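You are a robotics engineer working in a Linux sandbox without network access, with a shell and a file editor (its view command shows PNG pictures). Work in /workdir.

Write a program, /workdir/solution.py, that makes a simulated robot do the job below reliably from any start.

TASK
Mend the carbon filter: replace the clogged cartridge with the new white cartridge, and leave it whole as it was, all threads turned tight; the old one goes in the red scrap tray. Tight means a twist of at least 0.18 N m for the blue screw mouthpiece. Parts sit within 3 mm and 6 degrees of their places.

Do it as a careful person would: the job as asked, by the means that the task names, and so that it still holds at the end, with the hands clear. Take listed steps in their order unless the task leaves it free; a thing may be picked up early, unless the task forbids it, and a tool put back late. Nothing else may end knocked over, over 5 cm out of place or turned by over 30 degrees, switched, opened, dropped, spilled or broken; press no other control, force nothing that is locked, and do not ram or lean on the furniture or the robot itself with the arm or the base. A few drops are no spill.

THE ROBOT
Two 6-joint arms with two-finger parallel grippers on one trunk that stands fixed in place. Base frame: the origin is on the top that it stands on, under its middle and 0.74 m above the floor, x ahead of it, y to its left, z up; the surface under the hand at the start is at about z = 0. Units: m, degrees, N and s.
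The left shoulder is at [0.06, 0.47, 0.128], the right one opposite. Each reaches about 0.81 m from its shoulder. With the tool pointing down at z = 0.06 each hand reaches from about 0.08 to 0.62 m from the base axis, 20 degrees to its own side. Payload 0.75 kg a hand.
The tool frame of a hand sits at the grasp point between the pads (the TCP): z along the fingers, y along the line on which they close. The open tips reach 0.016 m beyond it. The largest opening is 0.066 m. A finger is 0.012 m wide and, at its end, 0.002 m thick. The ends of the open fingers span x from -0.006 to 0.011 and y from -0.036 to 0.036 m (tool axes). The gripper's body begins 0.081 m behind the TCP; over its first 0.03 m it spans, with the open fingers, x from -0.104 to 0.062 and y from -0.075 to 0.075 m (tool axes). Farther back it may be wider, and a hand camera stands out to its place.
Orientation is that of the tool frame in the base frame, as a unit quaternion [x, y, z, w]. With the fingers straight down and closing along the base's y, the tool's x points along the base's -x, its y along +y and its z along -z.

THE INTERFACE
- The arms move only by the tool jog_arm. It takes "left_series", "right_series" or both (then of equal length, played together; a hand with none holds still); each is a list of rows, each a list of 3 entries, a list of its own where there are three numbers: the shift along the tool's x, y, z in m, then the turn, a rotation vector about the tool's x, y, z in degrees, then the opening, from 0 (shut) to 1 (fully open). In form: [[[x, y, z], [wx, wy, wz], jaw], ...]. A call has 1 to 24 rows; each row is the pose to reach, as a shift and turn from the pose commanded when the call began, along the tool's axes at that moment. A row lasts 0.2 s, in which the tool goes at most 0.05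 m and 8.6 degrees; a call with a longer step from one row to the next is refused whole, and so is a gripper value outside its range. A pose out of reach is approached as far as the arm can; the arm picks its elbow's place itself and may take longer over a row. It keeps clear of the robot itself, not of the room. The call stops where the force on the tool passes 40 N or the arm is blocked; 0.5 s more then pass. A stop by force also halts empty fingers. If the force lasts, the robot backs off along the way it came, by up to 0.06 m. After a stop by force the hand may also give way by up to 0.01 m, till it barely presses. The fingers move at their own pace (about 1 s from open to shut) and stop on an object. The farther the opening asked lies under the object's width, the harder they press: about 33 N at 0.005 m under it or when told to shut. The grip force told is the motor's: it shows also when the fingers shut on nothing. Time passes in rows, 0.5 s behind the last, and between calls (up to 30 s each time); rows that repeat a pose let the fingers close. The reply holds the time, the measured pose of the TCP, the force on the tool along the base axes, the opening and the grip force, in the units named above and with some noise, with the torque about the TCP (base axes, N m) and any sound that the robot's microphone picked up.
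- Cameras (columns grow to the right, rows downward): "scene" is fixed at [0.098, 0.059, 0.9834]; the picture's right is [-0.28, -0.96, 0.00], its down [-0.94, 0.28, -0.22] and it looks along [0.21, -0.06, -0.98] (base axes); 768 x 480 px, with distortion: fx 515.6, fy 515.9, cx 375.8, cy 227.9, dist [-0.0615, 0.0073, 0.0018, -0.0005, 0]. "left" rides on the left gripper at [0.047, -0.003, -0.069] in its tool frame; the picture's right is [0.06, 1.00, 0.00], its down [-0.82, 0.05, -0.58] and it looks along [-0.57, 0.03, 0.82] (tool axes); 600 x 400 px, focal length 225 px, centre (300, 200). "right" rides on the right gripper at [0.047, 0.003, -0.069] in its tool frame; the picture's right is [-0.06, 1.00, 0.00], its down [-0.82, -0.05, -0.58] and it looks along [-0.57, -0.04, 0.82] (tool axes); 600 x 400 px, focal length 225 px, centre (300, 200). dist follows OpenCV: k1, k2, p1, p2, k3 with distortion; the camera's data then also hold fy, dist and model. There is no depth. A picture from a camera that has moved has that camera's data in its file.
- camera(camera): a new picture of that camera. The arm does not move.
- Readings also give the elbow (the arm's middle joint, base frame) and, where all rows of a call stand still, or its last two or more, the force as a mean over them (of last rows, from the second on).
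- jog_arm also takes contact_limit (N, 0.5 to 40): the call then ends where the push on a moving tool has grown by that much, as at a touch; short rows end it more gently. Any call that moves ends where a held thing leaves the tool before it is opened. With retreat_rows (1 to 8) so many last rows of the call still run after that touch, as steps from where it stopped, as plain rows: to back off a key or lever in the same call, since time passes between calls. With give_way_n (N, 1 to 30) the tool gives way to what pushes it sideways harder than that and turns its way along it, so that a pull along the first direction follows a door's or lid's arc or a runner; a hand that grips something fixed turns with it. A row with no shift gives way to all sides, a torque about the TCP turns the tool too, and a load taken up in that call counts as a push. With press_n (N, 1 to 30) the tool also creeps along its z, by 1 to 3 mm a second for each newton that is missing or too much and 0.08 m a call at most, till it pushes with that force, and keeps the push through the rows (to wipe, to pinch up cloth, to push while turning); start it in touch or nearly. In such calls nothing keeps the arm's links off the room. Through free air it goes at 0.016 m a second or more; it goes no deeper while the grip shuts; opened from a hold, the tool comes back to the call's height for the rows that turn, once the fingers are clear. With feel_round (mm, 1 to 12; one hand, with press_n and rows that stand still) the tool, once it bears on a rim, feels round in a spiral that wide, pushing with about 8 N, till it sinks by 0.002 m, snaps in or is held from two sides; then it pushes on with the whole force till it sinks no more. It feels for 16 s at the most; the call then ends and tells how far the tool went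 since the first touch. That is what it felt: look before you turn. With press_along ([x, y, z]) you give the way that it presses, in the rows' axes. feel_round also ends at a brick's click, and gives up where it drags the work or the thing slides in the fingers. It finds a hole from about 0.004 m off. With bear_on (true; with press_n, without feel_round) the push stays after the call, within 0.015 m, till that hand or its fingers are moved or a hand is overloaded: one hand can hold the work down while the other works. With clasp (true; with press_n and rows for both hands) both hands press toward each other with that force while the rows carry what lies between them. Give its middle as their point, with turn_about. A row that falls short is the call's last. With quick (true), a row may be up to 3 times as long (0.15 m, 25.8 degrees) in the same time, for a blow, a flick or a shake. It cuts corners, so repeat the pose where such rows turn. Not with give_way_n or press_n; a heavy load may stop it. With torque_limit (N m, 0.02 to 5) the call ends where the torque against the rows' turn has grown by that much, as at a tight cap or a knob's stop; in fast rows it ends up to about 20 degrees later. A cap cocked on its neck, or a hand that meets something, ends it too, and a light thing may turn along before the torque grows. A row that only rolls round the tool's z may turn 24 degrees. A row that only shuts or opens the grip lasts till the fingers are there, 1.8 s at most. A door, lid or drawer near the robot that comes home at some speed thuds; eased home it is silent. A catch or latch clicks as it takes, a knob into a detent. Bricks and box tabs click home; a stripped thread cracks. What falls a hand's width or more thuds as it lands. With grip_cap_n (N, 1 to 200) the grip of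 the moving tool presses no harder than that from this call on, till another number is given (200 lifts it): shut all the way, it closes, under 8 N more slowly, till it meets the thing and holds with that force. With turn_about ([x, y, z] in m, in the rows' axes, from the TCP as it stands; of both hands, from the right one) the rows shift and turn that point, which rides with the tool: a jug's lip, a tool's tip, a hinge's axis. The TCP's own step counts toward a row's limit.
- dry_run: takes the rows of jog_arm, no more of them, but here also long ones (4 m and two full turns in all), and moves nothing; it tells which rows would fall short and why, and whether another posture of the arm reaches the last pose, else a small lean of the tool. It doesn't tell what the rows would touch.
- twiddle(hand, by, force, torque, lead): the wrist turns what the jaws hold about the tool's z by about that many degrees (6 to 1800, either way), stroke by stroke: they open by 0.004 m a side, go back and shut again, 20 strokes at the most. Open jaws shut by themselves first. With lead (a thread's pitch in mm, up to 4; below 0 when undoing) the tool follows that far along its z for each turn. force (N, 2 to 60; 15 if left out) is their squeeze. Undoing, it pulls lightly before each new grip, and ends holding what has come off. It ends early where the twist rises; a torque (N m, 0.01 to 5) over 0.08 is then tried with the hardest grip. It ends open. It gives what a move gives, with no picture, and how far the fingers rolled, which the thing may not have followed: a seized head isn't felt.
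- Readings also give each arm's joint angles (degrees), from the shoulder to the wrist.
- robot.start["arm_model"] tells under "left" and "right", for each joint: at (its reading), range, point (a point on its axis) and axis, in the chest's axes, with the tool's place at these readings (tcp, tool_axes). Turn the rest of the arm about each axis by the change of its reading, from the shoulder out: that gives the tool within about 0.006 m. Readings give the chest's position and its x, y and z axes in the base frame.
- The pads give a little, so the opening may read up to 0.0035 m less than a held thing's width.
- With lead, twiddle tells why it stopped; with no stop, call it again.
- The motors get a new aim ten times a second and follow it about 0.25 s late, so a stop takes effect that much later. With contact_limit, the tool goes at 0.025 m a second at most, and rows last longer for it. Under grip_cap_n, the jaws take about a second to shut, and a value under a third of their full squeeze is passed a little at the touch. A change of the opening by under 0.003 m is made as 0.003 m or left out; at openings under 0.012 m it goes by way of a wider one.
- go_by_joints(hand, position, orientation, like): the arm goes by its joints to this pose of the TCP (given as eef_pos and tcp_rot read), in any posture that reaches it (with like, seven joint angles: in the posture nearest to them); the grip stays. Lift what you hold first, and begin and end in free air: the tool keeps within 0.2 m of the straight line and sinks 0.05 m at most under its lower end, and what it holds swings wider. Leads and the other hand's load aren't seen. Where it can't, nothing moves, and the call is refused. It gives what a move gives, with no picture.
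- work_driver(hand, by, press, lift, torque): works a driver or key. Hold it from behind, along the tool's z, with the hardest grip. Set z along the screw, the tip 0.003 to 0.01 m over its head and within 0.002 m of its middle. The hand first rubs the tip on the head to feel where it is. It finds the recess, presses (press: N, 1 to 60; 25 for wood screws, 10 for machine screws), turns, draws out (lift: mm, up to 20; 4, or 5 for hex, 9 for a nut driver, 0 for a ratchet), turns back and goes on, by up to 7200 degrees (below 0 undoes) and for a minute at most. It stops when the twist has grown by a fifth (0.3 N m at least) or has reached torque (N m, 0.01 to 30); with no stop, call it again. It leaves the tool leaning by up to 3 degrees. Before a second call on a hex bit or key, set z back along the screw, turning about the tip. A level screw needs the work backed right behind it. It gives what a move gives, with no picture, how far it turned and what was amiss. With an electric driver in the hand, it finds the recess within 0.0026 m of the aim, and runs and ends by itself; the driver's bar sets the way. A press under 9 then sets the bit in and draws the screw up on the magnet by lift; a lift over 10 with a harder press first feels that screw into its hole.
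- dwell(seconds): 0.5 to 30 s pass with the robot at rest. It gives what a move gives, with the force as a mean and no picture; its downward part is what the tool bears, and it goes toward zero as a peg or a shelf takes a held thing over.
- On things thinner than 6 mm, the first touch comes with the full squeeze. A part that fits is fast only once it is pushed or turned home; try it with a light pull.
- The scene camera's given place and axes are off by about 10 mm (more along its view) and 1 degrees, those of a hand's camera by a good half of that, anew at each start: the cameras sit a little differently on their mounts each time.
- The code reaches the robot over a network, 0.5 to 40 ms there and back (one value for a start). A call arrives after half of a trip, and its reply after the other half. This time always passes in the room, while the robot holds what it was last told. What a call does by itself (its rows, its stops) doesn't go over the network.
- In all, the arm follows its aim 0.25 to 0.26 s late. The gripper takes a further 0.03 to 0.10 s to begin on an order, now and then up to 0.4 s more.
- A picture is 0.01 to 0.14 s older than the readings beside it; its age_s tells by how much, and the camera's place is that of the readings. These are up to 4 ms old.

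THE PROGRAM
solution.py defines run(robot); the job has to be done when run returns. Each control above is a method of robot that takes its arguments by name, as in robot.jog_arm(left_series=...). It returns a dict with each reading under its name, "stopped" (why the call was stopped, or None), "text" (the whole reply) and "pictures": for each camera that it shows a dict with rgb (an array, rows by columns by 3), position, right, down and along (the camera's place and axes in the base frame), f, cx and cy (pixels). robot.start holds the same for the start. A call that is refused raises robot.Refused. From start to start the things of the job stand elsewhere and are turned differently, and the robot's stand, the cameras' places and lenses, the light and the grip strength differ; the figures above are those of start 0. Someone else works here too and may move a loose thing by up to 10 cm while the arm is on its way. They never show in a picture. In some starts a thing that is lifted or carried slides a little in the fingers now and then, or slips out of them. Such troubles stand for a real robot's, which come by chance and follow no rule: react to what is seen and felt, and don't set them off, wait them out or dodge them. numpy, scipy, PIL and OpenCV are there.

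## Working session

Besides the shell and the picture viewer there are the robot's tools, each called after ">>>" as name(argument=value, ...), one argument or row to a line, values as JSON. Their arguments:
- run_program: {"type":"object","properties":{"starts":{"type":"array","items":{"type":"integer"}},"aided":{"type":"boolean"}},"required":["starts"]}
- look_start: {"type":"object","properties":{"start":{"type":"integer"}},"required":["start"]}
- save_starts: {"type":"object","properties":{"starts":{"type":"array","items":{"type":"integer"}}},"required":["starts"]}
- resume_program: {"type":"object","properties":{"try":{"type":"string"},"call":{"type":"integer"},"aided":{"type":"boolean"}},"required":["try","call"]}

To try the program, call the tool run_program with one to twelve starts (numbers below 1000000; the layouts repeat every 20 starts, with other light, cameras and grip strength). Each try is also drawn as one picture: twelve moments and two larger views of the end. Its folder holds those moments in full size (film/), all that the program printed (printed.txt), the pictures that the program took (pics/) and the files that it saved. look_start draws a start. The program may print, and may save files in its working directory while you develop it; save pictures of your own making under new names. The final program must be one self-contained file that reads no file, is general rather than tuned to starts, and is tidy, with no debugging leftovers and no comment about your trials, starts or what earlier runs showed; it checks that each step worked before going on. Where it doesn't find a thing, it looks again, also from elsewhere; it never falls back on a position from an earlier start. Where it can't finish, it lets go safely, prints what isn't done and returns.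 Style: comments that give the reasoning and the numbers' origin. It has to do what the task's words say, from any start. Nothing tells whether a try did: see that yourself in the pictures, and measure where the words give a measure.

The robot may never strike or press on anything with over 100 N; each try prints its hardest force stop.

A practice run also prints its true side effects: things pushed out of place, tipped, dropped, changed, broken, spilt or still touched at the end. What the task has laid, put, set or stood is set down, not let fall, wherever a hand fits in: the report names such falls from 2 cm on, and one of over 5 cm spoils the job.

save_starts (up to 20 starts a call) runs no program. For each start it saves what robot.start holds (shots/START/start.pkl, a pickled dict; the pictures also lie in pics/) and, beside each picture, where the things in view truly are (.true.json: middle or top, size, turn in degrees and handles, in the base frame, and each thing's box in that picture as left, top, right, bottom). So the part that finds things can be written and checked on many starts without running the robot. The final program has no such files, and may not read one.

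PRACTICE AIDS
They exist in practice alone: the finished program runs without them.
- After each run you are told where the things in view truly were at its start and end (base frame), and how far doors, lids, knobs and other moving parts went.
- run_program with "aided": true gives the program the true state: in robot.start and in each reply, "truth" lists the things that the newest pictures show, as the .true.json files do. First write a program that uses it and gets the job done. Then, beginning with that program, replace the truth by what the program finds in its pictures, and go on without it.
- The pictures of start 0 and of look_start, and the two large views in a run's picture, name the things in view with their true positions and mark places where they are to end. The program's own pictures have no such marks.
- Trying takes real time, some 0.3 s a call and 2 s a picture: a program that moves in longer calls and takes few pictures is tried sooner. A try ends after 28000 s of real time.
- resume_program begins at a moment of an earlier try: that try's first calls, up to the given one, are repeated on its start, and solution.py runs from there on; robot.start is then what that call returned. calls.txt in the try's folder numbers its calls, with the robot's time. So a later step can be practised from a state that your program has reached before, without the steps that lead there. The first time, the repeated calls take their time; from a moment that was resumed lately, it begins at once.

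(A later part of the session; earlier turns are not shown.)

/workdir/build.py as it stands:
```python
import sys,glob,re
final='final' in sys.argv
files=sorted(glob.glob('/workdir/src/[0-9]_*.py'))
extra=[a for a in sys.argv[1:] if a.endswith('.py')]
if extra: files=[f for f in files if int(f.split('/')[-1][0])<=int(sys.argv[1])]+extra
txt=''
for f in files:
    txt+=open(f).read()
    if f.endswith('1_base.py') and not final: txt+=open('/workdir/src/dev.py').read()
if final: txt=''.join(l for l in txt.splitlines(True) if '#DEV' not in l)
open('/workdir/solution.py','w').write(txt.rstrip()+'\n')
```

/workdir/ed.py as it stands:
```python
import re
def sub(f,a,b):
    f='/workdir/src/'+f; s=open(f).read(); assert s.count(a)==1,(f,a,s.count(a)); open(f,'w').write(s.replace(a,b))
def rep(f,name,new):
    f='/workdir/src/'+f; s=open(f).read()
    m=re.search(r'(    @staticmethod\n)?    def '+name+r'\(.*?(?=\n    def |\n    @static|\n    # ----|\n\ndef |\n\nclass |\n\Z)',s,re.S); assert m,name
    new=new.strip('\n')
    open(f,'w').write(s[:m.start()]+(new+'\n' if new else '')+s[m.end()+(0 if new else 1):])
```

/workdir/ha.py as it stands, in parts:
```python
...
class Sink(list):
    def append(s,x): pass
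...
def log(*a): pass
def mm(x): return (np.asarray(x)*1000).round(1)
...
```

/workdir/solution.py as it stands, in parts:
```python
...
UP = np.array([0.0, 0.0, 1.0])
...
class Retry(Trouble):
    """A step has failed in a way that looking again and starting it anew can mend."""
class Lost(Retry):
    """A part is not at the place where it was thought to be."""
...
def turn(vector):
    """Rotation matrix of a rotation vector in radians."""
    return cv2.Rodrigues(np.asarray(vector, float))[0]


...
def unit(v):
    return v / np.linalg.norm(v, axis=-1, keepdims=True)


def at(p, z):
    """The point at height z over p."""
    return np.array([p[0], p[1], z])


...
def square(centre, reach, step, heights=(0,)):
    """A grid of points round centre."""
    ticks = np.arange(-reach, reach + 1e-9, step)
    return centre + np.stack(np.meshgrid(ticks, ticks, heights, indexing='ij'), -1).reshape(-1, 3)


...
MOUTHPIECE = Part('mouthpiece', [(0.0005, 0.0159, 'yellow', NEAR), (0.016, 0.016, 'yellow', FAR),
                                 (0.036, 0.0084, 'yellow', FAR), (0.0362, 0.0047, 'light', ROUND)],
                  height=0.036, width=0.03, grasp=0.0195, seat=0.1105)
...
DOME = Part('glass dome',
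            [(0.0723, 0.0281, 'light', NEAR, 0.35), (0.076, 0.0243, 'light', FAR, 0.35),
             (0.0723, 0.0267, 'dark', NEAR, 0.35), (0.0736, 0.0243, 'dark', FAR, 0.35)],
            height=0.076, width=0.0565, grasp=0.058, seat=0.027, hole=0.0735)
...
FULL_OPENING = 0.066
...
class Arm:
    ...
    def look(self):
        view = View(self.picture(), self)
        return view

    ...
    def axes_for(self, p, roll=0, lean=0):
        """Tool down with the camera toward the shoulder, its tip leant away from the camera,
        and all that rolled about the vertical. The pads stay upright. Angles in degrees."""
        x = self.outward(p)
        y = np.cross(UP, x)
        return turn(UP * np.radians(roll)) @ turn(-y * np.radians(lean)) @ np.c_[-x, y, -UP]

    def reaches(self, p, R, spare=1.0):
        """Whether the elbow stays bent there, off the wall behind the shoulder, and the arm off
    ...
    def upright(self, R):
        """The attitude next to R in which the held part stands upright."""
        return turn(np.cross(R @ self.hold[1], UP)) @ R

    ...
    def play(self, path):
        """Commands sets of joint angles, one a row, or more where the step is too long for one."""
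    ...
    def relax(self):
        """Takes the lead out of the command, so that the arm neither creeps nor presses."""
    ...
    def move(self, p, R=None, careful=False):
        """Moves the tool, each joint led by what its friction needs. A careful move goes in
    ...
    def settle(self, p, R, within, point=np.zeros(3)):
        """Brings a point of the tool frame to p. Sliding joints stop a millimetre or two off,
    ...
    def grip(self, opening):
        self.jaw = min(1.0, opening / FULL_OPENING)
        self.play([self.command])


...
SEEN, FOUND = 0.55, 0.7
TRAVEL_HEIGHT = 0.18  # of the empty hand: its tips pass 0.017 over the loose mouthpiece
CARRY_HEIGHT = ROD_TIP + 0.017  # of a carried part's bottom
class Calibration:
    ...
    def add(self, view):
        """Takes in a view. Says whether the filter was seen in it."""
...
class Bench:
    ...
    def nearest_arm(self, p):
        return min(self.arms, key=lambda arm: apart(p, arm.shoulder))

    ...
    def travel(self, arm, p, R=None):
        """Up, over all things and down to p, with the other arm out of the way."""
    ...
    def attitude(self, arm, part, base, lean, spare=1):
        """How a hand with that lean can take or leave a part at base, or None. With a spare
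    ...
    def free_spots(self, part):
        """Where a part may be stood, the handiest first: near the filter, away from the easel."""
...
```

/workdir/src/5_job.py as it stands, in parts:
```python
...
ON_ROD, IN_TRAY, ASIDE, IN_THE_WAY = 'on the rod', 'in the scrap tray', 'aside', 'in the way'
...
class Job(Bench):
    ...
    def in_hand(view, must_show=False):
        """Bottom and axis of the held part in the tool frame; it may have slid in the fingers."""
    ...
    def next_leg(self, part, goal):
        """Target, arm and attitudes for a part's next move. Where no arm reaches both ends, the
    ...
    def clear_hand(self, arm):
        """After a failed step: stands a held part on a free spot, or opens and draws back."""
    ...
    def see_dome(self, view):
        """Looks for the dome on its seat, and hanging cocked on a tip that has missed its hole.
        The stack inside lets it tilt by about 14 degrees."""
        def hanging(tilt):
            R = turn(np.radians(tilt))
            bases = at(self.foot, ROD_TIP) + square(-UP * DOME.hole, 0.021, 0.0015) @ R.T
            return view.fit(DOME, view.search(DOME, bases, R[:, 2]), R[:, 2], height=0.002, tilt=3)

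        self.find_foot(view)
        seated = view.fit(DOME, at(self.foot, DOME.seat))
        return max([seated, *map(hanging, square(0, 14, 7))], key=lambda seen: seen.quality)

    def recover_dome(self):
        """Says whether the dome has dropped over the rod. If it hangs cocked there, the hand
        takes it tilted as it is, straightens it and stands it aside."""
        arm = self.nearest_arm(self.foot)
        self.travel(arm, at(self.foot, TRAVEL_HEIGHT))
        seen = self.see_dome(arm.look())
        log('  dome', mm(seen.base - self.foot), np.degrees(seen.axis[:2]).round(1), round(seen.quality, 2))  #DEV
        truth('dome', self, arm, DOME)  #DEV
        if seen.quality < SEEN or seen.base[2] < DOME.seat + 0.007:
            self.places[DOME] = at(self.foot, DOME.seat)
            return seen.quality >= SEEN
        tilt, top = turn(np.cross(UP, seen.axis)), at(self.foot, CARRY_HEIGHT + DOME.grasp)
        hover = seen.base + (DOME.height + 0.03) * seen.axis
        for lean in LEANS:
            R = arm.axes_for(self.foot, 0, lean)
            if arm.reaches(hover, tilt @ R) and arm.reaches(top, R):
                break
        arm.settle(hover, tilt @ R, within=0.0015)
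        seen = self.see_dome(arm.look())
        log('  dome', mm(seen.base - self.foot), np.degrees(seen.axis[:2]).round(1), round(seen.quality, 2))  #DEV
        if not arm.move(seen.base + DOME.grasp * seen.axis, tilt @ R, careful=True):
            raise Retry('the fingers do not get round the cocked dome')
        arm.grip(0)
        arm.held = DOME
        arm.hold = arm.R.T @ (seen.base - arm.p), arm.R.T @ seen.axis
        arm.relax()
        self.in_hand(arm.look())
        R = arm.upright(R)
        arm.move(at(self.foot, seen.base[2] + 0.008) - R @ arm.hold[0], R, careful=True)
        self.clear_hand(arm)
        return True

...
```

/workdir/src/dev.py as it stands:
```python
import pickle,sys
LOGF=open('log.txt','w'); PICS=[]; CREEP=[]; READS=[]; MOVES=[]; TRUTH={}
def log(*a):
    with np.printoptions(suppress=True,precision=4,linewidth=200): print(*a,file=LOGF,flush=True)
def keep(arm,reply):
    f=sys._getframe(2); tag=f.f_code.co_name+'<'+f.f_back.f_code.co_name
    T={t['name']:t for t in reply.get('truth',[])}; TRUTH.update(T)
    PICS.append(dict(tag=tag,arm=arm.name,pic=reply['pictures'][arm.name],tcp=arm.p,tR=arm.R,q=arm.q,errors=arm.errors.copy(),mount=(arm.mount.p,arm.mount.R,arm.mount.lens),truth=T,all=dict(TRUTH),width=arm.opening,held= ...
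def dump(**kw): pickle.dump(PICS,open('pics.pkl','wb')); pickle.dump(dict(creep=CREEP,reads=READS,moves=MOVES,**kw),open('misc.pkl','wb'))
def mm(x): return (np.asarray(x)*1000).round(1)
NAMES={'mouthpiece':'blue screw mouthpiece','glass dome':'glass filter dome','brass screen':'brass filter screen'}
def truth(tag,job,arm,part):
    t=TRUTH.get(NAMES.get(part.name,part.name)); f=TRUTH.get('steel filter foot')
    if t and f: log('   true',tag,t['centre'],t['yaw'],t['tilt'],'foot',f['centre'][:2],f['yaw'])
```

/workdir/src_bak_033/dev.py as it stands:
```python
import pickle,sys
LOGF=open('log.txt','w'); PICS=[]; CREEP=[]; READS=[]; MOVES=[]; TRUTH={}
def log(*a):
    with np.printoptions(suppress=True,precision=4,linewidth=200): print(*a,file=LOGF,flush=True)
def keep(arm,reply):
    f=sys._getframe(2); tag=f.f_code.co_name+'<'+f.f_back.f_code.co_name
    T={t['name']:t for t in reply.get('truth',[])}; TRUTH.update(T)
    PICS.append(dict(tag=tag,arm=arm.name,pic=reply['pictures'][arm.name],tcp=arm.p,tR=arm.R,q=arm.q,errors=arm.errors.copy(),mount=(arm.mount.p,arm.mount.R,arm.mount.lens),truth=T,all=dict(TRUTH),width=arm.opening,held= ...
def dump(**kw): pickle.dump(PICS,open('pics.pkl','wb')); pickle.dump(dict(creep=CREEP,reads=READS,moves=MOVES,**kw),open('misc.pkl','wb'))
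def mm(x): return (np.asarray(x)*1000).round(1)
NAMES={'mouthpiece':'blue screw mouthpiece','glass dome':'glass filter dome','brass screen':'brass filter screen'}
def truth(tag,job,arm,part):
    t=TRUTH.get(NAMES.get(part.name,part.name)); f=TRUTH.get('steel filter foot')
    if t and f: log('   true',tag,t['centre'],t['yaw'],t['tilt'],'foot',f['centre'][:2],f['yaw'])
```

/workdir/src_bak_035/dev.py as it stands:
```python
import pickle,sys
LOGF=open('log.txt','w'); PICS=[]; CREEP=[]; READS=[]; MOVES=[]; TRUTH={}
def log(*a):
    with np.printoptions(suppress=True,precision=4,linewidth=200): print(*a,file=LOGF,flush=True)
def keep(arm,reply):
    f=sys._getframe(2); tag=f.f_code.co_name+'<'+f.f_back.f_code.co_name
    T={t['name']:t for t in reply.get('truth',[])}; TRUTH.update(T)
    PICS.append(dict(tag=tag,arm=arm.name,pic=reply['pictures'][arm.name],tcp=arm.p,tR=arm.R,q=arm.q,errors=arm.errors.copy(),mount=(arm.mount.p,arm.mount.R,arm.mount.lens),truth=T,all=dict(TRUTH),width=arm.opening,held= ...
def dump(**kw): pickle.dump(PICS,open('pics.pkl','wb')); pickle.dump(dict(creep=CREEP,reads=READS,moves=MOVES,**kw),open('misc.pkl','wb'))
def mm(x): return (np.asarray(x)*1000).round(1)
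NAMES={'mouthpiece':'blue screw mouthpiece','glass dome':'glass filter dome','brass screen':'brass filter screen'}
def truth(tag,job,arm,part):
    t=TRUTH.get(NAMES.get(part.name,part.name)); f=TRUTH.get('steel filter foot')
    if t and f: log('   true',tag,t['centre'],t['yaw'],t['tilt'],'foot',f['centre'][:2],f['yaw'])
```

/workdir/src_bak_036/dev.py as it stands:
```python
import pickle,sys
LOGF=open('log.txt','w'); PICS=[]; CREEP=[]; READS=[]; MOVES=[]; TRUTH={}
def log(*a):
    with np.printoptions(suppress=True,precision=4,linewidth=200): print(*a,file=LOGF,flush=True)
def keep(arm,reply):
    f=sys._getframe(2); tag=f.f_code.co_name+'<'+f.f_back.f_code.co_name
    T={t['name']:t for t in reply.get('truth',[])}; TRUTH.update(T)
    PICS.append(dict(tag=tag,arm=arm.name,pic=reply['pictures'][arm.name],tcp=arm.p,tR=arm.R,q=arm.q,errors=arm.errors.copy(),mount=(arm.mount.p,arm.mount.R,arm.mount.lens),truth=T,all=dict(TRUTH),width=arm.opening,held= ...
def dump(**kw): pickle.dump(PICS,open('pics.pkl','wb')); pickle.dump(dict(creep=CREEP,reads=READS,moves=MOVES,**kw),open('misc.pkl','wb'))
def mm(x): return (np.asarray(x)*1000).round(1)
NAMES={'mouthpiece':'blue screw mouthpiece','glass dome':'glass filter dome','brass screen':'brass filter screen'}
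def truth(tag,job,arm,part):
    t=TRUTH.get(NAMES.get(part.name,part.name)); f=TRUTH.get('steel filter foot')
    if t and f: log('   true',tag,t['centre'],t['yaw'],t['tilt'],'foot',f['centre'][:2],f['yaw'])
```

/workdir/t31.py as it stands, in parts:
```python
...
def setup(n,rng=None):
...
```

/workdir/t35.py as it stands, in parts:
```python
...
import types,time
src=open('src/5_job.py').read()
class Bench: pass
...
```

```bash
cd /workdir && python3 - <<'E'
from ed import rep
rep('5_job.py','recover_dome','''    def recover_dome(self):
        """Says whether the dome has dropped over the rod. If it hangs cocked there, the hand
        takes it tilted as it is, straightens it and stands it aside."""
        arm = self.nearest_arm(self.foot)
        self.travel(arm, at(self.foot, TRAVEL_HEIGHT))
        seen = self.see_dome(arm.look())
        if seen.quality < SEEN or seen.base[2] < DOME.seat + 0.007:
            self.places[DOME] = at(self.foot, DOME.seat)
            return seen.quality >= SEEN
        hover, tilt = seen.base + (DOME.height + 0.03) * seen.axis, turn(np.cross(UP, seen.axis))
        attitudes = [R for R in arm.attitudes(self.foot) if arm.reaches(hover, tilt @ R)
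                     and arm.reaches(at(self.foot, CARRY_HEIGHT + DOME.grasp), R)]
        if not attitudes:
            raise Retry('the cocked dome is out of reach')
        R = min(attitudes, key=lambda R: round(R[2, 2], 1))  # little lean, then little roll
        arm.settle(hover, tilt @ R, within=0.0015)
        seen = self.see_dome(arm.look())
        if not arm.move(seen.base + DOME.grasp * seen.axis, tilt @ R, careful=True):
            raise Retry('the fingers do not get round the cocked dome')
        arm.grip(0)
        arm.held, arm.hold = DOME, (arm.R.T @ (seen.base - arm.p), arm.R.T @ seen.axis)
        arm.relax()
        self.in_hand(arm.look())
        R = arm.upright(R)
        arm.move(at(self.foot, seen.base[2] + 0.008) - R @ arm.hold[0], R, careful=True)
        self.clear_hand(arm)
        return True
''')
from ed import sub
sub('5_job.py','''        return max([seated, *map(hanging, square(0, 14, 7))], key=lambda seen: seen.quality)
''','''        seen = max([seated, *map(hanging, square(0, 14, 7))], key=lambda seen: seen.quality)  #DEV
        log('  dome', mm(seen.base - self.foot), np.degrees(seen.axis[:2]).round(1), round(seen.quality, 2))  #DEV
        truth('dome', self, view.arm, DOME)  #DEV
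        return seen  #DEV
        return max([seated, *map(hanging, square(0, 14, 7))], key=lambda seen: seen.quality)
''')
sub('5_job.py','The stack inside lets it tilt by about 14 degrees.','The stack inside lets it tilt by up to 20 degrees.')
E
sed -n '/def see_dome/,/def bring/p' src/5_job.py; cat ha.py; cat > t40.py <<'E'
from t31 import *
seen_f=set()
for n in range(20):
    j=setup(n); key=tuple(j.foot[:2].round(2))
    if key in seen_f: continue
    seen_f.add(key); out=[]
    j.places[MOUTHPIECE]=j.next_leg(MOUTHPIECE,ASIDE)[0]
    arm=j.nearest_arm(j.foot)
    for a in range(0,360,30):
        d=np.array([np.cos(np.radians(a)),np.sin(np.radians(a)),0]); axis=unit(UP+np.tan(np.radians(20))*d); base=at(j.foot,0.044)-0.005*d
        hover,tilt=base+0.106*axis,turn(np.cross(UP,axis))
        A=[R for R in arm.attitudes(j.foot) if arm.reaches(hover,tilt@R) and arm.reaches(at(j.foot,CARRY_HEIGHT+DOME.grasp),R)]
        if not A: out.append('NONE'); continue
        R=min(A,key=lambda R:round(R[2,2],1))
        hold=R.T@UP; lean=-np.degrees(np.arcsin(hold[0]))
        roll=np.degrees(np.arctan2(*(R[:2,1]@arm.axes_for(j.foot)[:2,:2])))
        ok=arm.reaches(base+0.058*axis,tilt@R,0)
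        spot=any(j.attitude(arm,DOME,s,lean,1) is not None for s in j.free_spots(DOME))
        out.append(f"{roll:.0f}/{lean:.0f}{'' if ok else '!'}{'' if spot else '?'}")
    print(key,arm.name,*out)
E
python3 build.py; python3 t40.py; cp final_037.py solution.py
```

```text
    def see_dome(self, view):
        """Looks for the dome on its seat, and hanging cocked on a tip that has missed its hole.
        The stack inside lets it tilt by up to 20 degrees."""
        def hanging(tilt):
            R = turn(np.radians(tilt))
            bases = at(self.foot, ROD_TIP) + square(-UP * DOME.hole, 0.021, 0.0015) @ R.T
            return view.fit(DOME, view.search(DOME, bases, R[:, 2]), R[:, 2], height=0.002, tilt=3)

        self.find_foot(view)
        seated = view.fit(DOME, at(self.foot, DOME.seat))
        seen = max([seated, *map(hanging, square(0, 14, 7))], key=lambda seen: seen.quality)  #DEV
        log('  dome', mm(seen.base - self.foot), np.degrees(seen.axis[:2]).round(1), round(seen.quality, 2))  #DEV
        truth('dome', self, view.arm, DOME)  #DEV
        return seen  #DEV
        return max([seated, *map(hanging, square(0, 14, 7))], key=lambda seen: seen.quality)

    def recover_dome(self):
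        """Says whether the dome has dropped over the rod. If it hangs cocked there, the hand
        takes it tilted as it is, straightens it and stands it aside."""
        arm = self.nearest_arm(self.foot)
        self.travel(arm, at(self.foot, TRAVEL_HEIGHT))
        seen = self.see_dome(arm.look())
        if seen.quality < SEEN or seen.base[2] < DOME.seat + 0.007:
            self.places[DOME] = at(self.foot, DOME.seat)
            return seen.quality >= SEEN
        hover, tilt = seen.base + (DOME.height + 0.03) * seen.axis, turn(np.cross(UP, seen.axis))
        attitudes = [R for R in arm.attitudes(self.foot) if arm.reaches(hover, tilt @ R)
                     and arm.reaches(at(self.foot, CARRY_HEIGHT + DOME.grasp), R)]
        if not attitudes:
            raise Retry('the cocked dome is out of reach')
        R = min(attitudes, key=lambda R: round(R[2, 2], 1))  # little lean, then little roll
        arm.settle(hover, tilt @ R, within=0.0015)
        seen = self.see_dome(arm.look())
        if not arm.move(seen.base + DOME.grasp * seen.axis, tilt @ R, careful=True):
            raise Retry('the fingers do not get round the cocked dome')
        arm.grip(0)
        arm.held, arm.hold = DOME, (arm.R.T @ (seen.base - arm.p), arm.R.T @ seen.axis)
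        arm.relax()
        self.in_hand(arm.look())
        R = arm.upright(R)
        arm.move(at(self.foot, seen.base[2] + 0.008) - R @ arm.hold[0], R, careful=True)
        self.clear_hand(arm)
        return True

    def recover(self, part):
        """Finds a part that has been moved or has slipped out of the fingers."""
        if part is DOME and apart(self.places[part], self.foot) < 0.04 and self.recover_dome():
            return
        if not self.look_for(part):
            # If it is not in the tray, it has dropped back along the rod; the fingers will tell.
            in_tray = part is CLOGGED and self.tray_is_filled()
            self.places[part] = self.tray if in_tray else at(self.foot, part.seat)

    def bring(self, part, goal):
import pickle,numpy as np,glob,sys,types
np.set_printoptions(suppress=True,precision=2,linewidth=220)
for f in ['1_base','1_kit','2_view','3_arm','4_bench','5_job']: exec(''.join(l for l in open(f'/workdir/src/{f}.py') if '#DEV' not in l))
import collections
class Sink(list):
    def append(s,x): pass
READS=Sink();MOVES=Sink();CREEP=Sink()
def log(*a): pass
def mm(x): return (np.asarray(x)*1000).round(1)
def fake(n=0):
    f=glob.glob(f'/workdir/shots/{n}/start.pkl')[0]
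    return types.SimpleNamespace(start=pickle.load(open(f,'rb')))
(np.float64(0.36), np.float64(0.05)) left 0/8 -0/-0 -0/-0 -0/-0 -0/-0 -0/-0 -0/-0 -0/-0 -0/2 -0/14 -0/18 -0/16
(np.float64(0.26), np.float64(0.0)) left -0/-0 -0/-0 -0/-0 -0/-0 -0/-0 -30/12 -60/16 -60/18 -30/16 -0/16 -0/16 -0/12
(np.float64(0.3), np.float64(0.05)) left 0/-0 0/-0 0/-0 0/-0 0/-0 0/-0 0/-0 0/-0 0/-0 0/6 0/10 0/6
(np.float64(0.3), np.float64(-0.05)) right -0/-0 -0/8 -0/12 -0/8 -0/-0 -0/-0 -0/-0 -0/-0 -0/-0 -0/-0 -0/-0 -0/-0
(np.float64(0.36), np.float64(0.0)) left 0/18 0/8 0/8 0/8 0/8 0/8 0/8 0/8 -0/16 0/26 0/30 0/28
(np.float64(0.36), np.float64(-0.1)) right -0/-0 -0/6 -0/6 -0/2 -0/-0 -0/-0 -0/-0 -0/-0 -0/-0 -0/-0 -0/-0 -0/-0
(np.float64(0.3), np.float64(0.0)) left 0/8 0/-0 0/-0 0/-0 0/-0 0/-0 0/-0 0/-0 0/10 0/20 0/24 0/20
```

```bash
cd /workdir && cat > src/test_drop.py <<'E'


class Test(Job):
    drop='cock'
    rng=np.random.default_rng()
    def lift(self,arm,R):
        if self.drop=='cock' and arm.held is DOME:
            a=self.rng.uniform(0,2*np.pi); d=self.rng.uniform(0.004,0.005)
            arm.move(arm.p+UP*0.025,R,careful=True)
            p=at(self.foot+d*np.array([np.cos(a),np.sin(a),0]),arm.p[2]+self.rng.uniform(0.015,0.06))
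            arm.move(p,R,careful=True); arm.settle(p,R,0.001)
            arm.jaw=min(1,(DOME.width+0.005)/FULL_OPENING); arm.held=None
            arm.play([arm.command]*3)
            arm.look(); log('DROPPED',arm.p); truth('dropped',self,arm,DOME)
            self.drop=None
            raise Lost(DOME,arm.p,'in the fingers')
        super().lift(arm,R)
Job=Test
E
python3 build.py 5 src/test_drop.py && python3 -m py_compile solution.py
```

```text
(no output)
```

>>> run_program(
  starts=[212,213,214,215,216,217,218,219,241,245,247,251],
  aided=true,
)

```text
start 212: the program ran to its end; ended at 1787 s after 1293 calls; force stops 0; side effects: none; picture: runs/039_start212/film.png
truly, at the start (base frame, m): white cartridge middle [0.143, -0.208, 0.031], turned -71.0 degrees; glass filter dome middle [0.255, 0.002, 0.065], turned -90.0 degrees; blue screw mouthpiece middle [0.255, 0.002, 0.121], turned -90.0 degrees; scrap top [0.215, 0.237, 0.015], turned -90.0 degrees; filter leaflet middle [0.522, 0.002, 0.144], turned -90.0 degrees; steel filter foot middle [0.266, 0.002, 0.064], turned -90.0 degrees; green work board middle [0.365, 0.002, 0.006], turned -90.0 degrees; red scrap tray middle [0.215, 0.237, 0.02], turned -90.0 degrees
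truly, at the end (base frame, m): glass filter dome middle [0.254, 0.003, 0.065], turned -88.0 degrees; blue screw mouthpiece middle [0.254, 0.003, 0.121], turned 24.0 degrees; clogged cartridge middle [0.215, 0.235, 0.035], turned -80.0 degrees; scrap top [0.215, 0.237, 0.015], turned -90.0 degrees; red scrap tray middle [0.215, 0.237, 0.02], turned -90.0 degrees; filter leaflet middle [0.522, 0.002, 0.144], turned -90.0 degrees; green work board middle [0.365, 0.002, 0.006], turned -90.0 degrees; steel filter foot middle [0.265, 0.002, 0.064], turned -92.0 degrees
Starting a step anew: the glass dome is not in the fingers.
Starting a step anew: the mouthpiece is not where it was.
The filter is mended.

start 213: the program ran to its end; ended at 2151 s after 1469 calls; force stops 0; side effects: none; picture: runs/039_start213/film.png
truly, at the start (base frame, m): white cartridge middle [0.127, -0.202, 0.031], turned 10.0 degrees; glass filter dome middle [0.255, 0.002, 0.065], turned -90.0 degrees; blue screw mouthpiece middle [0.255, 0.002, 0.121], turned -90.0 degrees; scrap top [0.215, 0.237, 0.015], turned -90.0 degrees; filter leaflet middle [0.522, 0.002, 0.144], turned -90.0 degrees; steel filter foot middle [0.266, 0.002, 0.064], turned -90.0 degrees; red scrap tray middle [0.215, 0.237, 0.02], turned -90.0 degrees; green work board middle [0.365, 0.002, 0.006], turned -90.0 degrees
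truly, at the end (base frame, m): glass filter dome middle [0.254, 0.003, 0.065], turned -92.0 degrees; blue screw mouthpiece middle [0.254, 0.004, 0.121], turned -7.0 degrees; clogged cartridge middle [0.214, 0.236, 0.035], turned -79.0 degrees; scrap top [0.215, 0.237, 0.015], turned -90.0 degrees; red scrap tray middle [0.215, 0.237, 0.02], turned -90.0 degrees; filter leaflet middle [0.522, 0.002, 0.144], turned -90.0 degrees; green work board middle [0.365, 0.002, 0.006], turned -90.0 degrees; steel filter foot middle [0.265, 0.003, 0.064], turned -92.0 degrees
Starting a step anew: the glass dome is not in the fingers.
The filter is mended.

start 214: the program ran to its end; ended at 1818 s after 1329 calls; force stops 0; side effects: none; picture: runs/039_start214/film.png
truly, at the start (base frame, m): white cartridge middle [0.267, -0.275, 0.031], turned -29.0 degrees; glass filter dome middle [0.355, -0.098, 0.065], turned -90.0 degrees; blue screw mouthpiece middle [0.355, -0.098, 0.121], turned -90.0 degrees; scrap top [0.315, 0.137, 0.015], turned -90.0 degrees; steel filter foot middle [0.366, -0.098, 0.064], turned -90.0 degrees; wand dock middle [0.454, 0.685, 0.069], turned -90.0 degrees; green work board middle [0.465, -0.098, 0.006], turned -90.0 degrees; filter leaflet middle [0.622, -0.098, 0.144], turned -90.0 degrees; heat probe middle [0.501, 0.8, 0.06], turned -90.0 degrees; red scrap tray middle [0.315, 0.137, 0.02], turned -90.0 degrees
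truly, at the end (base frame, m): white cartridge middle [0.354, -0.102, 0.051], turned -25.0 degrees; brass filter screen middle [0.354, -0.102, 0.079], turned -96.0 degrees; glass filter dome middle [0.354, -0.102, 0.065], turned -94.0 degrees; blue screw mouthpiece middle [0.354, -0.102, 0.121], turned 2.0 degrees; clogged cartridge middle [0.315, 0.134, 0.035], turned -14.0 degrees; scrap top [0.315, 0.137, 0.015], turned -90.0 degrees; red scrap tray middle [0.315, 0.137, 0.02], turned -90.0 degrees; steel filter foot middle [0.366, -0.103, 0.064], turned -94.0 degrees; green work board middle [0.465, -0.098, 0.006], turned -90.0 degrees; filter leaflet middle [0.622, -0.098, 0.144], turned -90.0 degrees; wand dock middle [0.454, 0.685, 0.069], turned -90.0 degrees
Starting a step anew: the glass dome is not in the fingers.
The filter is mended.

start 215: the program ran to its end; ended at 1792 s after 1335 calls; force stops 0; side effects: none; picture: runs/039_start215/film.png
truly, at the start (base frame, m): white cartridge middle [0.279, -0.201, 0.031], turned 66.0 degrees; glass filter dome middle [0.305, -0.048, 0.065], turned -90.0 degrees; blue screw mouthpiece middle [0.305, -0.048, 0.121], turned -90.0 degrees; scrap top [0.265, 0.187, 0.015], turned -90.0 degrees; steel filter foot middle [0.316, -0.048, 0.064], turned -90.0 degrees; red scrap tray middle [0.265, 0.187, 0.02], turned -90.0 degrees; green work board middle [0.415, -0.048, 0.006], turned -90.0 degrees; filter leaflet middle [0.572, -0.048, 0.144], turned -90.0 degrees
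truly, at the end (base frame, m): white cartridge middle [0.305, -0.047, 0.051], turned 75.0 degrees; brass filter screen middle [0.304, -0.047, 0.079], turned -87.0 degrees; glass filter dome middle [0.305, -0.046, 0.065], turned -90.0 degrees; blue screw mouthpiece middle [0.304, -0.047, 0.125], turned 138.0 degrees; clogged cartridge middle [0.266, 0.185, 0.035], turned -79.0 degrees; scrap top [0.265, 0.187, 0.015], turned -90.0 degrees; red scrap tray middle [0.265, 0.187, 0.02], turned -90.0 degrees; steel filter foot middle [0.316, -0.047, 0.064], turned -90.0 degrees; green work board middle [0.415, -0.048, 0.006], turned -90.0 degrees; filter leaflet middle [0.572, -0.048, 0.144], turned -90.0 degrees
Starting a step anew: the filter is not to be seen.
Starting a step anew: the filter is not to be seen.
Starting a step anew: the glass dome is not in the fingers.
Starting a step anew: the filter is not to be seen.
Starting a step anew: the filter is not to be seen.
Starting a step anew: the filter is not to be seen.
Starting a step anew: the filter is not to be seen.
Starting a step anew: the filter is not to be seen.
Starting a step anew: the filter is not to be seen.
Stopped: after 6 tries the filter is not to be seen. Not done: screw the mouthpiece on tight.

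start 216: the program ran to its end; ended at 1936 s after 1354 calls; force stops 0; side effects: none; picture: runs/039_start216/film.png
truly, at the start (base frame, m): white cartridge middle [0.185, -0.125, 0.031], turned -34.0 degrees; glass filter dome middle [0.305, 0.052, 0.065], turned -90.0 degrees; blue screw mouthpiece middle [0.305, 0.052, 0.121], turned -90.0 degrees; scrap top [0.265, 0.287, 0.015], turned -90.0 degrees; red scrap tray middle [0.265, 0.287, 0.02], turned -90.0 degrees; steel filter foot middle [0.316, 0.052, 0.064], turned -90.0 degrees; green work board middle [0.415, 0.052, 0.006], turned -90.0 degrees; filter leaflet middle [0.572, 0.052, 0.144], turned -90.0 degrees
truly, at the end (base frame, m): glass filter dome middle [0.305, 0.052, 0.065], turned -90.0 degrees; blue screw mouthpiece middle [0.305, 0.052, 0.121], turned 110.0 degrees; clogged cartridge middle [0.268, 0.283, 0.035], turned -71.0 degrees; scrap top [0.265, 0.287, 0.015], turned -90.0 degrees; red scrap tray middle [0.265, 0.287, 0.02], turned -90.0 degrees; steel filter foot middle [0.316, 0.052, 0.064], turned -92.0 degrees; filter leaflet middle [0.572, 0.052, 0.144], turned -90.0 degrees; green work board middle [0.415, 0.052, 0.006], turned -90.0 degrees
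Starting a step anew: the glass dome is not in the fingers.
The filter is mended.

start 217: the program ran to its end; ended at 2701 s after 1642 calls; force stops 0; side effects: none; picture: runs/039_start217/film.png
truly, at the start (base frame, m): white cartridge middle [0.321, -0.284, 0.031], turned 95.0 degrees; glass filter dome middle [0.305, 0.002, 0.065], turned -90.0 degrees; blue screw mouthpiece middle [0.305, 0.002, 0.121], turned -90.0 degrees; scrap top [0.265, 0.237, 0.015], turned -90.0 degrees; steel filter foot middle [0.316, 0.002, 0.064], turned -90.0 degrees; red scrap tray middle [0.265, 0.237, 0.02], turned -90.0 degrees; green work board middle [0.415, 0.002, 0.006], turned -90.0 degrees; filter leaflet middle [0.572, 0.002, 0.144], turned -90.0 degrees
truly, at the end (base frame, m): glass filter dome middle [0.306, 0.004, 0.065], turned -87.0 degrees; blue screw mouthpiece middle [0.306, 0.004, 0.121], turned -130.0 degrees; clogged cartridge middle [0.265, 0.234, 0.035], turned -77.0 degrees; scrap top [0.265, 0.237, 0.015], turned -90.0 degrees; red scrap tray middle [0.265, 0.237, 0.02], turned -90.0 degrees; filter leaflet middle [0.572, 0.002, 0.144], turned -90.0 degrees; steel filter foot middle [0.317, 0.003, 0.064], turned -90.0 degrees; green work board middle [0.415, 0.002, 0.006], turned -90.0 degrees
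Starting a step anew: the glass dome is not in the fingers.
The white cartridge missed the rod.
The white cartridge missed the rod.
The filter is mended.

start 218: the program ran to its end; ended at 2265 s after 1529 calls; force stops 0; side effects: none; picture: runs/039_start218/film.png
truly, at the start (base frame, m): white cartridge middle [0.245, -0.18, 0.031], turned 103.0 degrees; glass filter dome middle [0.305, 0.002, 0.065], turned -90.0 degrees; blue screw mouthpiece middle [0.305, 0.002, 0.121], turned -90.0 degrees; scrap top [0.265, 0.237, 0.015], turned -90.0 degrees; steel filter foot middle [0.316, 0.002, 0.064], turned -90.0 degrees; red scrap tray middle [0.265, 0.237, 0.02], turned -90.0 degrees; green work board middle [0.415, 0.002, 0.006], turned -90.0 degrees; filter leaflet middle [0.572, 0.002, 0.144], turned -90.0 degrees
truly, at the end (base frame, m): glass filter dome middle [0.306, 0.003, 0.065], turned -91.0 degrees; blue screw mouthpiece middle [0.305, 0.003, 0.121], turned -131.0 degrees; clogged cartridge middle [0.265, 0.237, 0.035], turned -75.0 degrees; scrap top [0.265, 0.237, 0.015], turned -90.0 degrees; red scrap tray middle [0.265, 0.237, 0.02], turned -90.0 degrees; steel filter foot middle [0.316, 0.003, 0.064], turned -90.0 degrees; filter leaflet middle [0.572, 0.002, 0.144], turned -90.0 degrees; green work board middle [0.415, 0.002, 0.006], turned -90.0 degrees
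Starting a step anew: the glass dome is not in the fingers.
The white cartridge missed the rod.
The white cartridge missed the rod.
The filter is mended.

start 219: the program ran to its end; ended at 2011 s after 1389 calls; force stops 0; side effects: none; picture: runs/039_start219/film.png
truly, at the start (base frame, m): white cartridge middle [0.374, -0.102, 0.031], turned 123.0 degrees; glass filter dome middle [0.305, 0.052, 0.065], turned -90.0 degrees; blue screw mouthpiece middle [0.305, 0.052, 0.121], turned -90.0 degrees; scrap top [0.265, 0.287, 0.015], turned -90.0 degrees; steel filter foot middle [0.316, 0.052, 0.064], turned -90.0 degrees; red scrap tray middle [0.265, 0.287, 0.02], turned -90.0 degrees; green work board middle [0.415, 0.052, 0.006], turned -90.0 degrees; filter leaflet middle [0.572, 0.052, 0.144], turned -90.0 degrees
truly, at the end (base frame, m): glass filter dome middle [0.305, 0.054, 0.065], turned -90.0 degrees; blue screw mouthpiece middle [0.305, 0.054, 0.121], turned -8.0 degrees; red scrap tray middle [0.265, 0.287, 0.02], turned -90.0 degrees; filter leaflet middle [0.572, 0.052, 0.144], turned -90.0 degrees; steel filter foot middle [0.316, 0.053, 0.064], turned -92.0 degrees; green work board middle [0.415, 0.052, 0.006], turned -90.0 degrees
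Starting a step anew: the glass dome is not in the fingers.
The filter is mended.

start 241: the program ran to its end; ended at 1694 s after 1269 calls; force stops 0; side effects: none; picture: runs/039_start241/film.png
truly, at the start (base frame, m): white cartridge middle [0.228, -0.262, 0.031], turned -54.0 degrees; glass filter dome middle [0.255, 0.002, 0.065], turned -90.0 degrees; blue screw mouthpiece middle [0.255, 0.002, 0.121], turned -90.0 degrees; scrap top [0.215, 0.237, 0.015], turned -90.0 degrees; filter leaflet middle [0.522, 0.002, 0.144], turned -90.0 degrees; steel filter foot middle [0.266, 0.002, 0.064], turned -90.0 degrees; green work board middle [0.365, 0.002, 0.006], turned -90.0 degrees; red scrap tray middle [0.215, 0.237, 0.02], turned -90.0 degrees
truly, at the end (base frame, m): glass filter dome middle [0.258, 0.001, 0.065], turned -97.0 degrees; blue screw mouthpiece middle [0.258, 0.001, 0.121], turned -9.0 degrees; clogged cartridge middle [0.215, 0.239, 0.035], turned -76.0 degrees; scrap top [0.215, 0.237, 0.015], turned -90.0 degrees; red scrap tray middle [0.215, 0.237, 0.02], turned -90.0 degrees; filter leaflet middle [0.522, 0.002, 0.144], turned -90.0 degrees; green work board middle [0.365, 0.002, 0.006], turned -90.0 degrees; steel filter foot middle [0.269, 0.0, 0.064], turned -95.0 degrees
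Starting a step anew: the glass dome is not in the fingers.
The filter is mended.

start 245: the program ran to its end; ended at 1903 s after 1322 calls; force stops 0; side effects: none; picture: runs/039_start245/film.png
truly, at the start (base frame, m): white cartridge middle [0.269, -0.242, 0.031], turned -90.0 degrees; glass filter dome middle [0.305, 0.052, 0.065], turned -90.0 degrees; blue screw mouthpiece middle [0.305, 0.052, 0.121], turned -90.0 degrees; scrap top [0.265, 0.287, 0.015], turned -90.0 degrees; steel filter foot middle [0.316, 0.052, 0.064], turned -90.0 degrees; red scrap tray middle [0.265, 0.287, 0.02], turned -90.0 degrees; green work board middle [0.415, 0.052, 0.006], turned -90.0 degrees; filter leaflet middle [0.572, 0.052, 0.144], turned -90.0 degrees
truly, at the end (base frame, m): glass filter dome middle [0.306, 0.051, 0.065], turned -89.0 degrees; blue screw mouthpiece middle [0.305, 0.052, 0.121], turned 4.0 degrees; clogged cartridge middle [0.266, 0.285, 0.035], turned -69.0 degrees; scrap top [0.265, 0.287, 0.015], turned -90.0 degrees; red scrap tray middle [0.265, 0.287, 0.02], turned -90.0 degrees; filter leaflet middle [0.572, 0.052, 0.144], turned -90.0 degrees; steel filter foot middle [0.317, 0.052, 0.064], turned -91.0 degrees; green work board middle [0.415, 0.052, 0.006], turned -90.0 degrees
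Starting a step anew: the glass dome is not in the fingers.
The filter is mended.

start 247: the program ran to its end; ended at 1322 s after 878 calls; force stops 0; side effects: none; picture: runs/039_start247/film.png
truly, at the start (base frame, m): white cartridge middle [0.221, -0.285, 0.031], turned 12.0 degrees; glass filter dome middle [0.255, 0.002, 0.065], turned -90.0 degrees; blue screw mouthpiece middle [0.255, 0.002, 0.121], turned -90.0 degrees; scrap top [0.215, 0.237, 0.015], turned -90.0 degrees; filter leaflet middle [0.522, 0.002, 0.144], turned -90.0 degrees; steel filter foot middle [0.266, 0.002, 0.064], turned -90.0 degrees; green work board middle [0.365, 0.002, 0.006], turned -90.0 degrees; red scrap tray middle [0.215, 0.237, 0.02], turned -90.0 degrees
truly, at the end (base frame, m): white cartridge middle [0.254, 0.002, 0.051], turned 28.0 degrees; brass filter screen middle [0.344, -0.037, 0.019], turned -101.0 degrees; glass filter dome middle [0.293, 0.121, 0.049], turned -80.0 degrees; blue screw mouthpiece middle [0.195, 0.112, 0.029], turned 137.0 degrees; clogged cartridge middle [0.216, 0.233, 0.035], turned -82.0 degrees; scrap top [0.215, 0.237, 0.015], turned -90.0 degrees; red scrap tray middle [0.215, 0.237, 0.02], turned -90.0 degrees; filter leaflet middle [0.522, 0.002, 0.144], turned -90.0 degrees; green work board middle [0.365, 0.002, 0.006], turned -90.0 degrees; steel filter foot middle [0.266, 0.002, 0.064], turned -90.0 degrees
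Starting a step anew: the glass dome is not in the fingers.
Starting a step anew: the filter has been moved.
Stopped: no arm can bring the brass screen on the rod. Not done: put the brass screen on the rod; put the glass dome on the rod; screw the mouthpiece on tight.

start 251: the program ran to its end; ended at 2668 s after 1707 calls; force stops 0; side effects: none; picture: runs/039_start251/film.png
truly, at the start (base frame, m): white cartridge middle [0.412, -0.191, 0.031], turned 82.0 degrees; glass filter dome middle [0.355, 0.002, 0.065], turned -90.0 degrees; blue screw mouthpiece middle [0.355, 0.002, 0.121], turned -90.0 degrees; scrap top [0.315, 0.237, 0.015], turned -90.0 degrees; steel filter foot middle [0.366, 0.002, 0.064], turned -90.0 degrees; red scrap tray middle [0.315, 0.237, 0.02], turned -90.0 degrees; green work board middle [0.465, 0.002, 0.006], turned -90.0 degrees; filter leaflet middle [0.622, 0.002, 0.144], turned -90.0 degrees
truly, at the end (base frame, m): glass filter dome middle [0.356, 0.009, 0.065], turned -88.0 degrees; blue screw mouthpiece middle [0.356, 0.009, 0.121], turned -20.0 degrees; clogged cartridge middle [0.315, 0.237, 0.035], turned -68.0 degrees; scrap top [0.315, 0.237, 0.015], turned -90.0 degrees; red scrap tray middle [0.315, 0.237, 0.02], turned -90.0 degrees; steel filter foot middle [0.368, 0.009, 0.064], turned -90.0 degrees; green work board middle [0.465, 0.002, 0.006], turned -90.0 degrees; filter leaflet middle [0.622, 0.002, 0.144], turned -90.0 degrees
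Starting a step anew: the glass dome is not in the fingers.
The white cartridge missed the rod.
The white cartridge missed the rod.
The filter is mended.
```

```bash
cd /workdir && cp final_037.py solution.py; python3 rep.py 039 | cut -c1-200; for s in 215 247; do echo == $s; grep -n -B7 -A2 "RETRY the filter" runs/039_start$s/log.txt | cut -c1-150 | head -48; done
```

```text
039_start212 legs 10 creeps 78 entered [-9.7 -6.9 -6.3 -5.2] [0.21 0.26 0.32 0.37] [0.4] filled 28.6
       RETRY the glass dome is not in the fingers [(561.6, ([0.2628, 0.0058, 0.1321])), (134.5, ([ 0.3771, -0.3303, 0.2536]))]
        hand clogged cartridge 0.06 0.92 SLID [0.4 0.6 7.6] [-1.3 -1.2 0. ]
       RETRY the mouthpiece is not where it was [(1195.1, ([0.2043, 0.1126, 0.0767])), (1081.2, ([ 0.3778, -0.3285, 0.2514]))]
       look_for mouthpiece [0.2037 0.1116 0.18 ] [0.2973 0.1013 0.0094] 0.88
039_start213 legs 9 creeps 116 entered [-9.8 -8.2 -8.3 -5.2] [0.18 0.22 0.19 0.29 0.33] [0.35] filled 27.4
       look_for white cartridge [ 0.1209 -0.2031 0.18 ] [ 0.1215 -0.2031 0.0101] 0.79
       RETRY the glass dome is not in the fingers [(771.8, ([ 0.2448, -0.0014, 0.1198])), (137.1, ([ 0.3747, -0.335 , 0.2506]))]
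039_start214 legs 9 creeps 78 entered [-9.5 -8.8 -9.9 -5.8] [0.23 0.32 0.36] [0.32] filled 33.0
       RETRY the glass dome is not in the fingers [(79.8, ([0.3767, 0.331 , 0.2568])), (508.2, ([ 0.3581, -0.0999, 0.1313]))]
039_start215 legs 8 creeps 76 entered [ -6.2 -10.9  -6.9  -6.3] filled 29.2
       RETRY the filter is not to be seen [(78.4, ([0.3769, 0.3303, 0.2577])), (140.9, ([ 0.3066, -0.0481, 0.1241]))]
       RETRY the filter is not to be seen [(143.6, ([0.3757, 0.3297, 0.2636])), (173.9, ([ 0.3072, -0.0483, 0.1219]))]
       RETRY the glass dome is not in the fingers [(176.7, ([0.3756, 0.3288, 0.2623])), (542.2, ([ 0.3094, -0.0504, 0.1462]))]
       RETRY the filter is not to be seen [(1141.9, ([0.3743, 0.3306, 0.2526])), (1627.5, ([ 0.3058, -0.047 , 0.1258]))]
       RETRY the filter is not to be seen [(1630.3, ([0.3728, 0.3299, 0.2567])), (1656.5, ([ 0.305 , -0.0479, 0.1273]))]
       RETRY the filter is not to be seen [(1659.2, ([0.3727, 0.3287, 0.2549])), (1685.3, ([ 0.3047, -0.0462, 0.1282]))]
       RETRY the filter is not to be seen [(1688.0, ([0.3716, 0.3272, 0.2554])), (1714.3, ([ 0.3057, -0.0486, 0.1246]))]
       RETRY the filter is not to be seen [(1717.1, ([0.3709, 0.3263, 0.2545])), (1743.9, ([ 0.3066, -0.0489, 0.1265]))]
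       RETRY the filter is not to be seen [(1746.6, ([0.371 , 0.3252, 0.255 ])), (1772.8, ([ 0.3063, -0.0483, 0.1277]))]
039_start216 legs 8 creeps 104 entered [-6.7 -8.6 -7.1 -5.7] [0.26 0.25 0.23 0.24 0.06 0.23 0.33 0.35] [0.35] filled 29.3
       RETRY the glass dome is not in the fingers [(565.7, ([0.3031, 0.0506, 0.1349])), (73.7, ([ 0.3752, -0.329 , 0.2551]))]
039_start217 legs 8 creeps 189 entered [ -2.5  -2.2 -13.5  -7.1  -7.3  -6.6] [0.25 0.25 0.3  0.36] [0.24 0.27 0.33] filled 24.6
       RETRY the glass dome is not in the fingers [(682.4, ([ 0.3071, -0.0039, 0.1315])), (620.9, ([ 0.3775, -0.3301, 0.2488]))]
039_start218 legs 8 creeps 133 entered [ -2.   -1.9 -10.1  -6.   -6.   -5.1] [0.18 0.23 0.25 0.1  0.16 0.29 0.29 0.35] [0.32] filled 25.0
       RETRY the glass dome is not in the fingers [(575.9, ([0.3773, 0.3272, 0.2498])), (648.3, ([0.3087, 0.001 , 0.1563]))]
039_start219 legs 9 creeps 107 entered [-6.7 -7.  -8.4 -5.2] [0.25 0.33 0.38] [0.24 0.42] filled 43.3
       RETRY the glass dome is not in the fingers [(547.1, ([0.3025, 0.0595, 0.1285])), (75.8, ([ 0.3754, -0.3253, 0.2485]))]
039_start241 legs 9 creeps 69 entered [ -6.1  -9.2 -10.8  -5. ] [0.2  0.19 0.23 0.3  0.28 0.35] [0.36] filled 29.2
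       RETRY the glass dome is not in the fingers [(637.5, ([ 0.2478, -0.0004, 0.1253])), (540.2, ([ 0.3791, -0.3298, 0.25 ]))]
039_start245 legs 9 creeps 94 entered [-7.6 -8.2 -6.5 -6.4] [0.24 0.23 0.25 0.36] [0.31] filled 27.4
       RETRY the glass dome is not in the fingers [(584.9, ([0.302 , 0.0546, 0.1477])), (75.2, ([ 0.3739, -0.3251, 0.2552]))]
039_start247 legs 6 creeps 62 entered [-8.1] filled 23.2
       RETRY the glass dome is not in the fingers [(582.8, ([0.2539, 0.0048, 0.1308])), (75.6, ([ 0.3776, -0.3356, 0.2482]))]
       RETRY the filter has been moved [(838.9, ([0.3808, 0.3289, 0.244 ])), (1240.1, ([0.2543, 0.0023, 0.1506]))]
039_start251 legs 8 creeps 184 entered [ -2.9  -0.2 -15.8  -4.3  -5.7  -5.2] [0.23 0.24 0.3  0.31] [0.25 0.24 0.29 0.29 0.36] filled 25.5
       RETRY the glass dome is not in the fingers [(803.7, ([0.3488, 0. , 0.1479])), (73.4, ([ 0.3754, -0.3252, 0.2502]))]
        hand glass dome 0.1 0.96 SLID [-28.1 -3.7 30.1] [28.5 2.7 -5. ]
entered 51 xy 50/90/100 [0.8 1.6 2.8] z [-15.8  -9.9  -6.7  -2.9  -0.2] q 
foot 430 xy 50/90/100 [ 0.4  1.  81. ] z [0. 0. 0. 0. 0.] q [31. 38. 59.]
lower 98 xy 50/90/100 [1.  2.  3.4] z [-2.3 -0.5  0.2  0.9  3.2] q 
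place 133 xy 50/90/100 [0.4 2.2 7.9] z [-2.4 -0.8 -0.1  0.7  1.6] q [ 0. 83. 99.]
settle n [ 2.  7. 14.] angle [0.4 0.7 1.7]
== 215
40-   cal right mouthpiece 0.84 [ 0.1  0.3 -1.9]
41-cal right 9 [ 1.47  0.23 -0.31 -3.06 -1.13 -0.27] -0.5 [ 0.3066 -0.0482  0.011 ] 0.2932541309762483
42-survey [ 0.3066 -0.0482  0.011 ] tray [0.2694 0.188  0.015 ] 0.96 white [ 0.2803 -0.2051  0.0099] 0.96 easel 0.4865957715427777 1214
43-  foot [-0.2  0.2  0. ] 0.43 31
44-  settle 0 [0.1 0.8 0.6] [0.2 0.8 0.7] 0.13
45-  mouth [  0.4   0.9 101.9] 0.84 169.3
46-   true screw [0.305, -0.048, 0.121] -90.0 0 foot [0.316, -0.048] -90.0
47:RETRY the filter is not to be seen [(78.4, array([0.3769, 0.3303, 0.2577])), (140.9, array([ 0.3066, -0.0481,  0.1241]))]
48-  foot [-0.1  0.1  0. ] 0.43 31
49-  settle 0 [ 1.2  0.9 -0.3] [ 1.2  1.1 -0.4] 0.44
50-  mouth [  1.6   1.1 102.1] 0.84 170.5
51-   true screw [0.305, -0.048, 0.121] -90.0 0 foot [0.316, -0.048] -90.0
52:RETRY the filter is not to be seen [(143.6, array([0.3757, 0.3297, 0.2636])), (173.9, array([ 0.3072, -0.0483,  0.1219]))]
53-  foot [0.4 0.5 0. ] 0.43 31
54-  settle 0 [0.1 0.4 2.4] [0.1 0.4 2.4] 0.2
--
256-   true screw [0.305, -0.048, 0.127] 135.0 0 foot [0.316, -0.047] -90.0
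257-  mouth [  0.3  -0.7 108.6] 0.77 127.6
258-   true screw [0.305, -0.047, 0.127] -100.0 0 foot [0.316, -0.047] -90.0
259-  mouth [ -0.2  -0.1 107.7] 0.75 125.8
260-   true screw [0.305, -0.047, 0.126] 17.0 0 foot [0.316, -0.047] -90.0
261-  mouth [  0.1   0.  106.8] 0.76 125.8
262-   true screw [0.304, -0.047, 0.125] 138.0 0 foot [0.316, -0.047] -90.0
263:RETRY the filter is not to be seen [(1141.9, array([0.3743, 0.3306, 0.2526])), (1627.5, array([ 0.3058, -0.047 ,  0.1258]))]
264-  foot [ 0.1 -0.1  0. ] 0.4 29
265-  settle 0 [ 0.1 -0.4  1.9] [ 0.1 -0.5  2.1] 0.3
266-  mouth [  0.4  -0.6 106.2] 0.84 168.0
267-   true screw [0.304, -0.047, 0.125] 138.0 0 foot [0.316, -0.047] -90.0
268:RETRY the filter is not to be seen [(1630.3, array([0.3728, 0.3299, 0.2567])), (1656.5, array([ 0.305 , -0.0479,  0.1273]))]
269-  foot [0.5 0.5 0. ] 0.39 28
270-  settle 0 [ 0.1 -0.   1.9] [ 0.2 -0.   1.8] 0.29
271-  mouth [ -0.3  -0.4 106.2] 0.82 168.2
272-   true screw [0.304, -0.047, 0.125] 138.0 0 foot [0.316, -0.047] -90.0
273:RETRY the filter is not to be seen [(1659.2, array([0.3727, 0.3287, 0.2549])), (1685.3, array([ 0.3047, -0.0462,  0.1282]))]
274-  foot [-0.2 -0.6  0. ] 0.44 32
275-  settle 0 [-0.4 -0.1  0.2] [-0.2  0.3  0.1] 0.32
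276-  mouth [ -0.    0.3 106.5] 0.82 170.0
277-   true screw [0.304, -0.047, 0.125] 138.0 0 foot [0.316, -0.047] -90.0
278:RETRY the filter is not to be seen [(1688.0, array([0.3716, 0.3272, 0.2554])), (1714.3, array([ 0.3057, -0.0486,  0.1246]))]
279-  foot [-0.2  0.2  0. ] 0.4 29
280-  settle 0 [0.1 1.1 0.8] [0.3 1.  1.7] 0.33
281-  mouth [  0.3   0.8 106.2] 0.83 168.3
282-   true screw [0.304, -0.047, 0.125] 138.0 0 foot [0.316, -0.047] -90.0
283:RETRY the filter is not to be seen [(1717.1, array([0.3709, 0.3263, 0.2545])), (1743.9, array([ 0.3066, -0.0489,  0.1265]))]
284-  foot [0.3 0.3 0. ] 0.44 32
285-  settle 0 [-0.9 -0.4  0.6] [-0.9 -0.3  0.6] 0.14
286-  mouth [ -1.   -0.7 106.2] 0.81 169.4
287-   true screw [0.304, -0.047, 0.125] 138.0 0 foot [0.316, -0.047] -90.0
== 247
180-  place brass screen [ 0.2  0.1 -0.4] 1.0
181-  settle 3 [-1.   1.8 -0.6] [-0.9  1.   0.1] 0.67
182-  place brass screen [ 0.1  0.4 -0.2] 0.91
183-  settle 0 [-0.9  0.3 -0.4] [-0.8  0.2 -0.5] 0.95
184-  held brass screen 0.0158 0.93 [0.8 0.2 1.3] [ 0.9 -0.1 20.4]
185-  hand brass screen 0.93 0.91  [-0.1 -0.1  0.5] [ 0.   0.3 -0. ]
186-  foot [34.1 73.5  0. ] 0.91 40
187:RETRY the filter has been moved [(838.9, array([0.3808, 0.3289, 0.244 ])), (1240.1, array([0.2543, 0.0023, 0.1506]))]
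188-  hand brass screen 0.91 0.98  [ 0.  -0.1  0.6] [-0.1 -0.   0. ]
189-  hand brass screen 0.98 0.98  [-0.1 -0.2  1.1] [ 0.1  0.1 -0. ]
```

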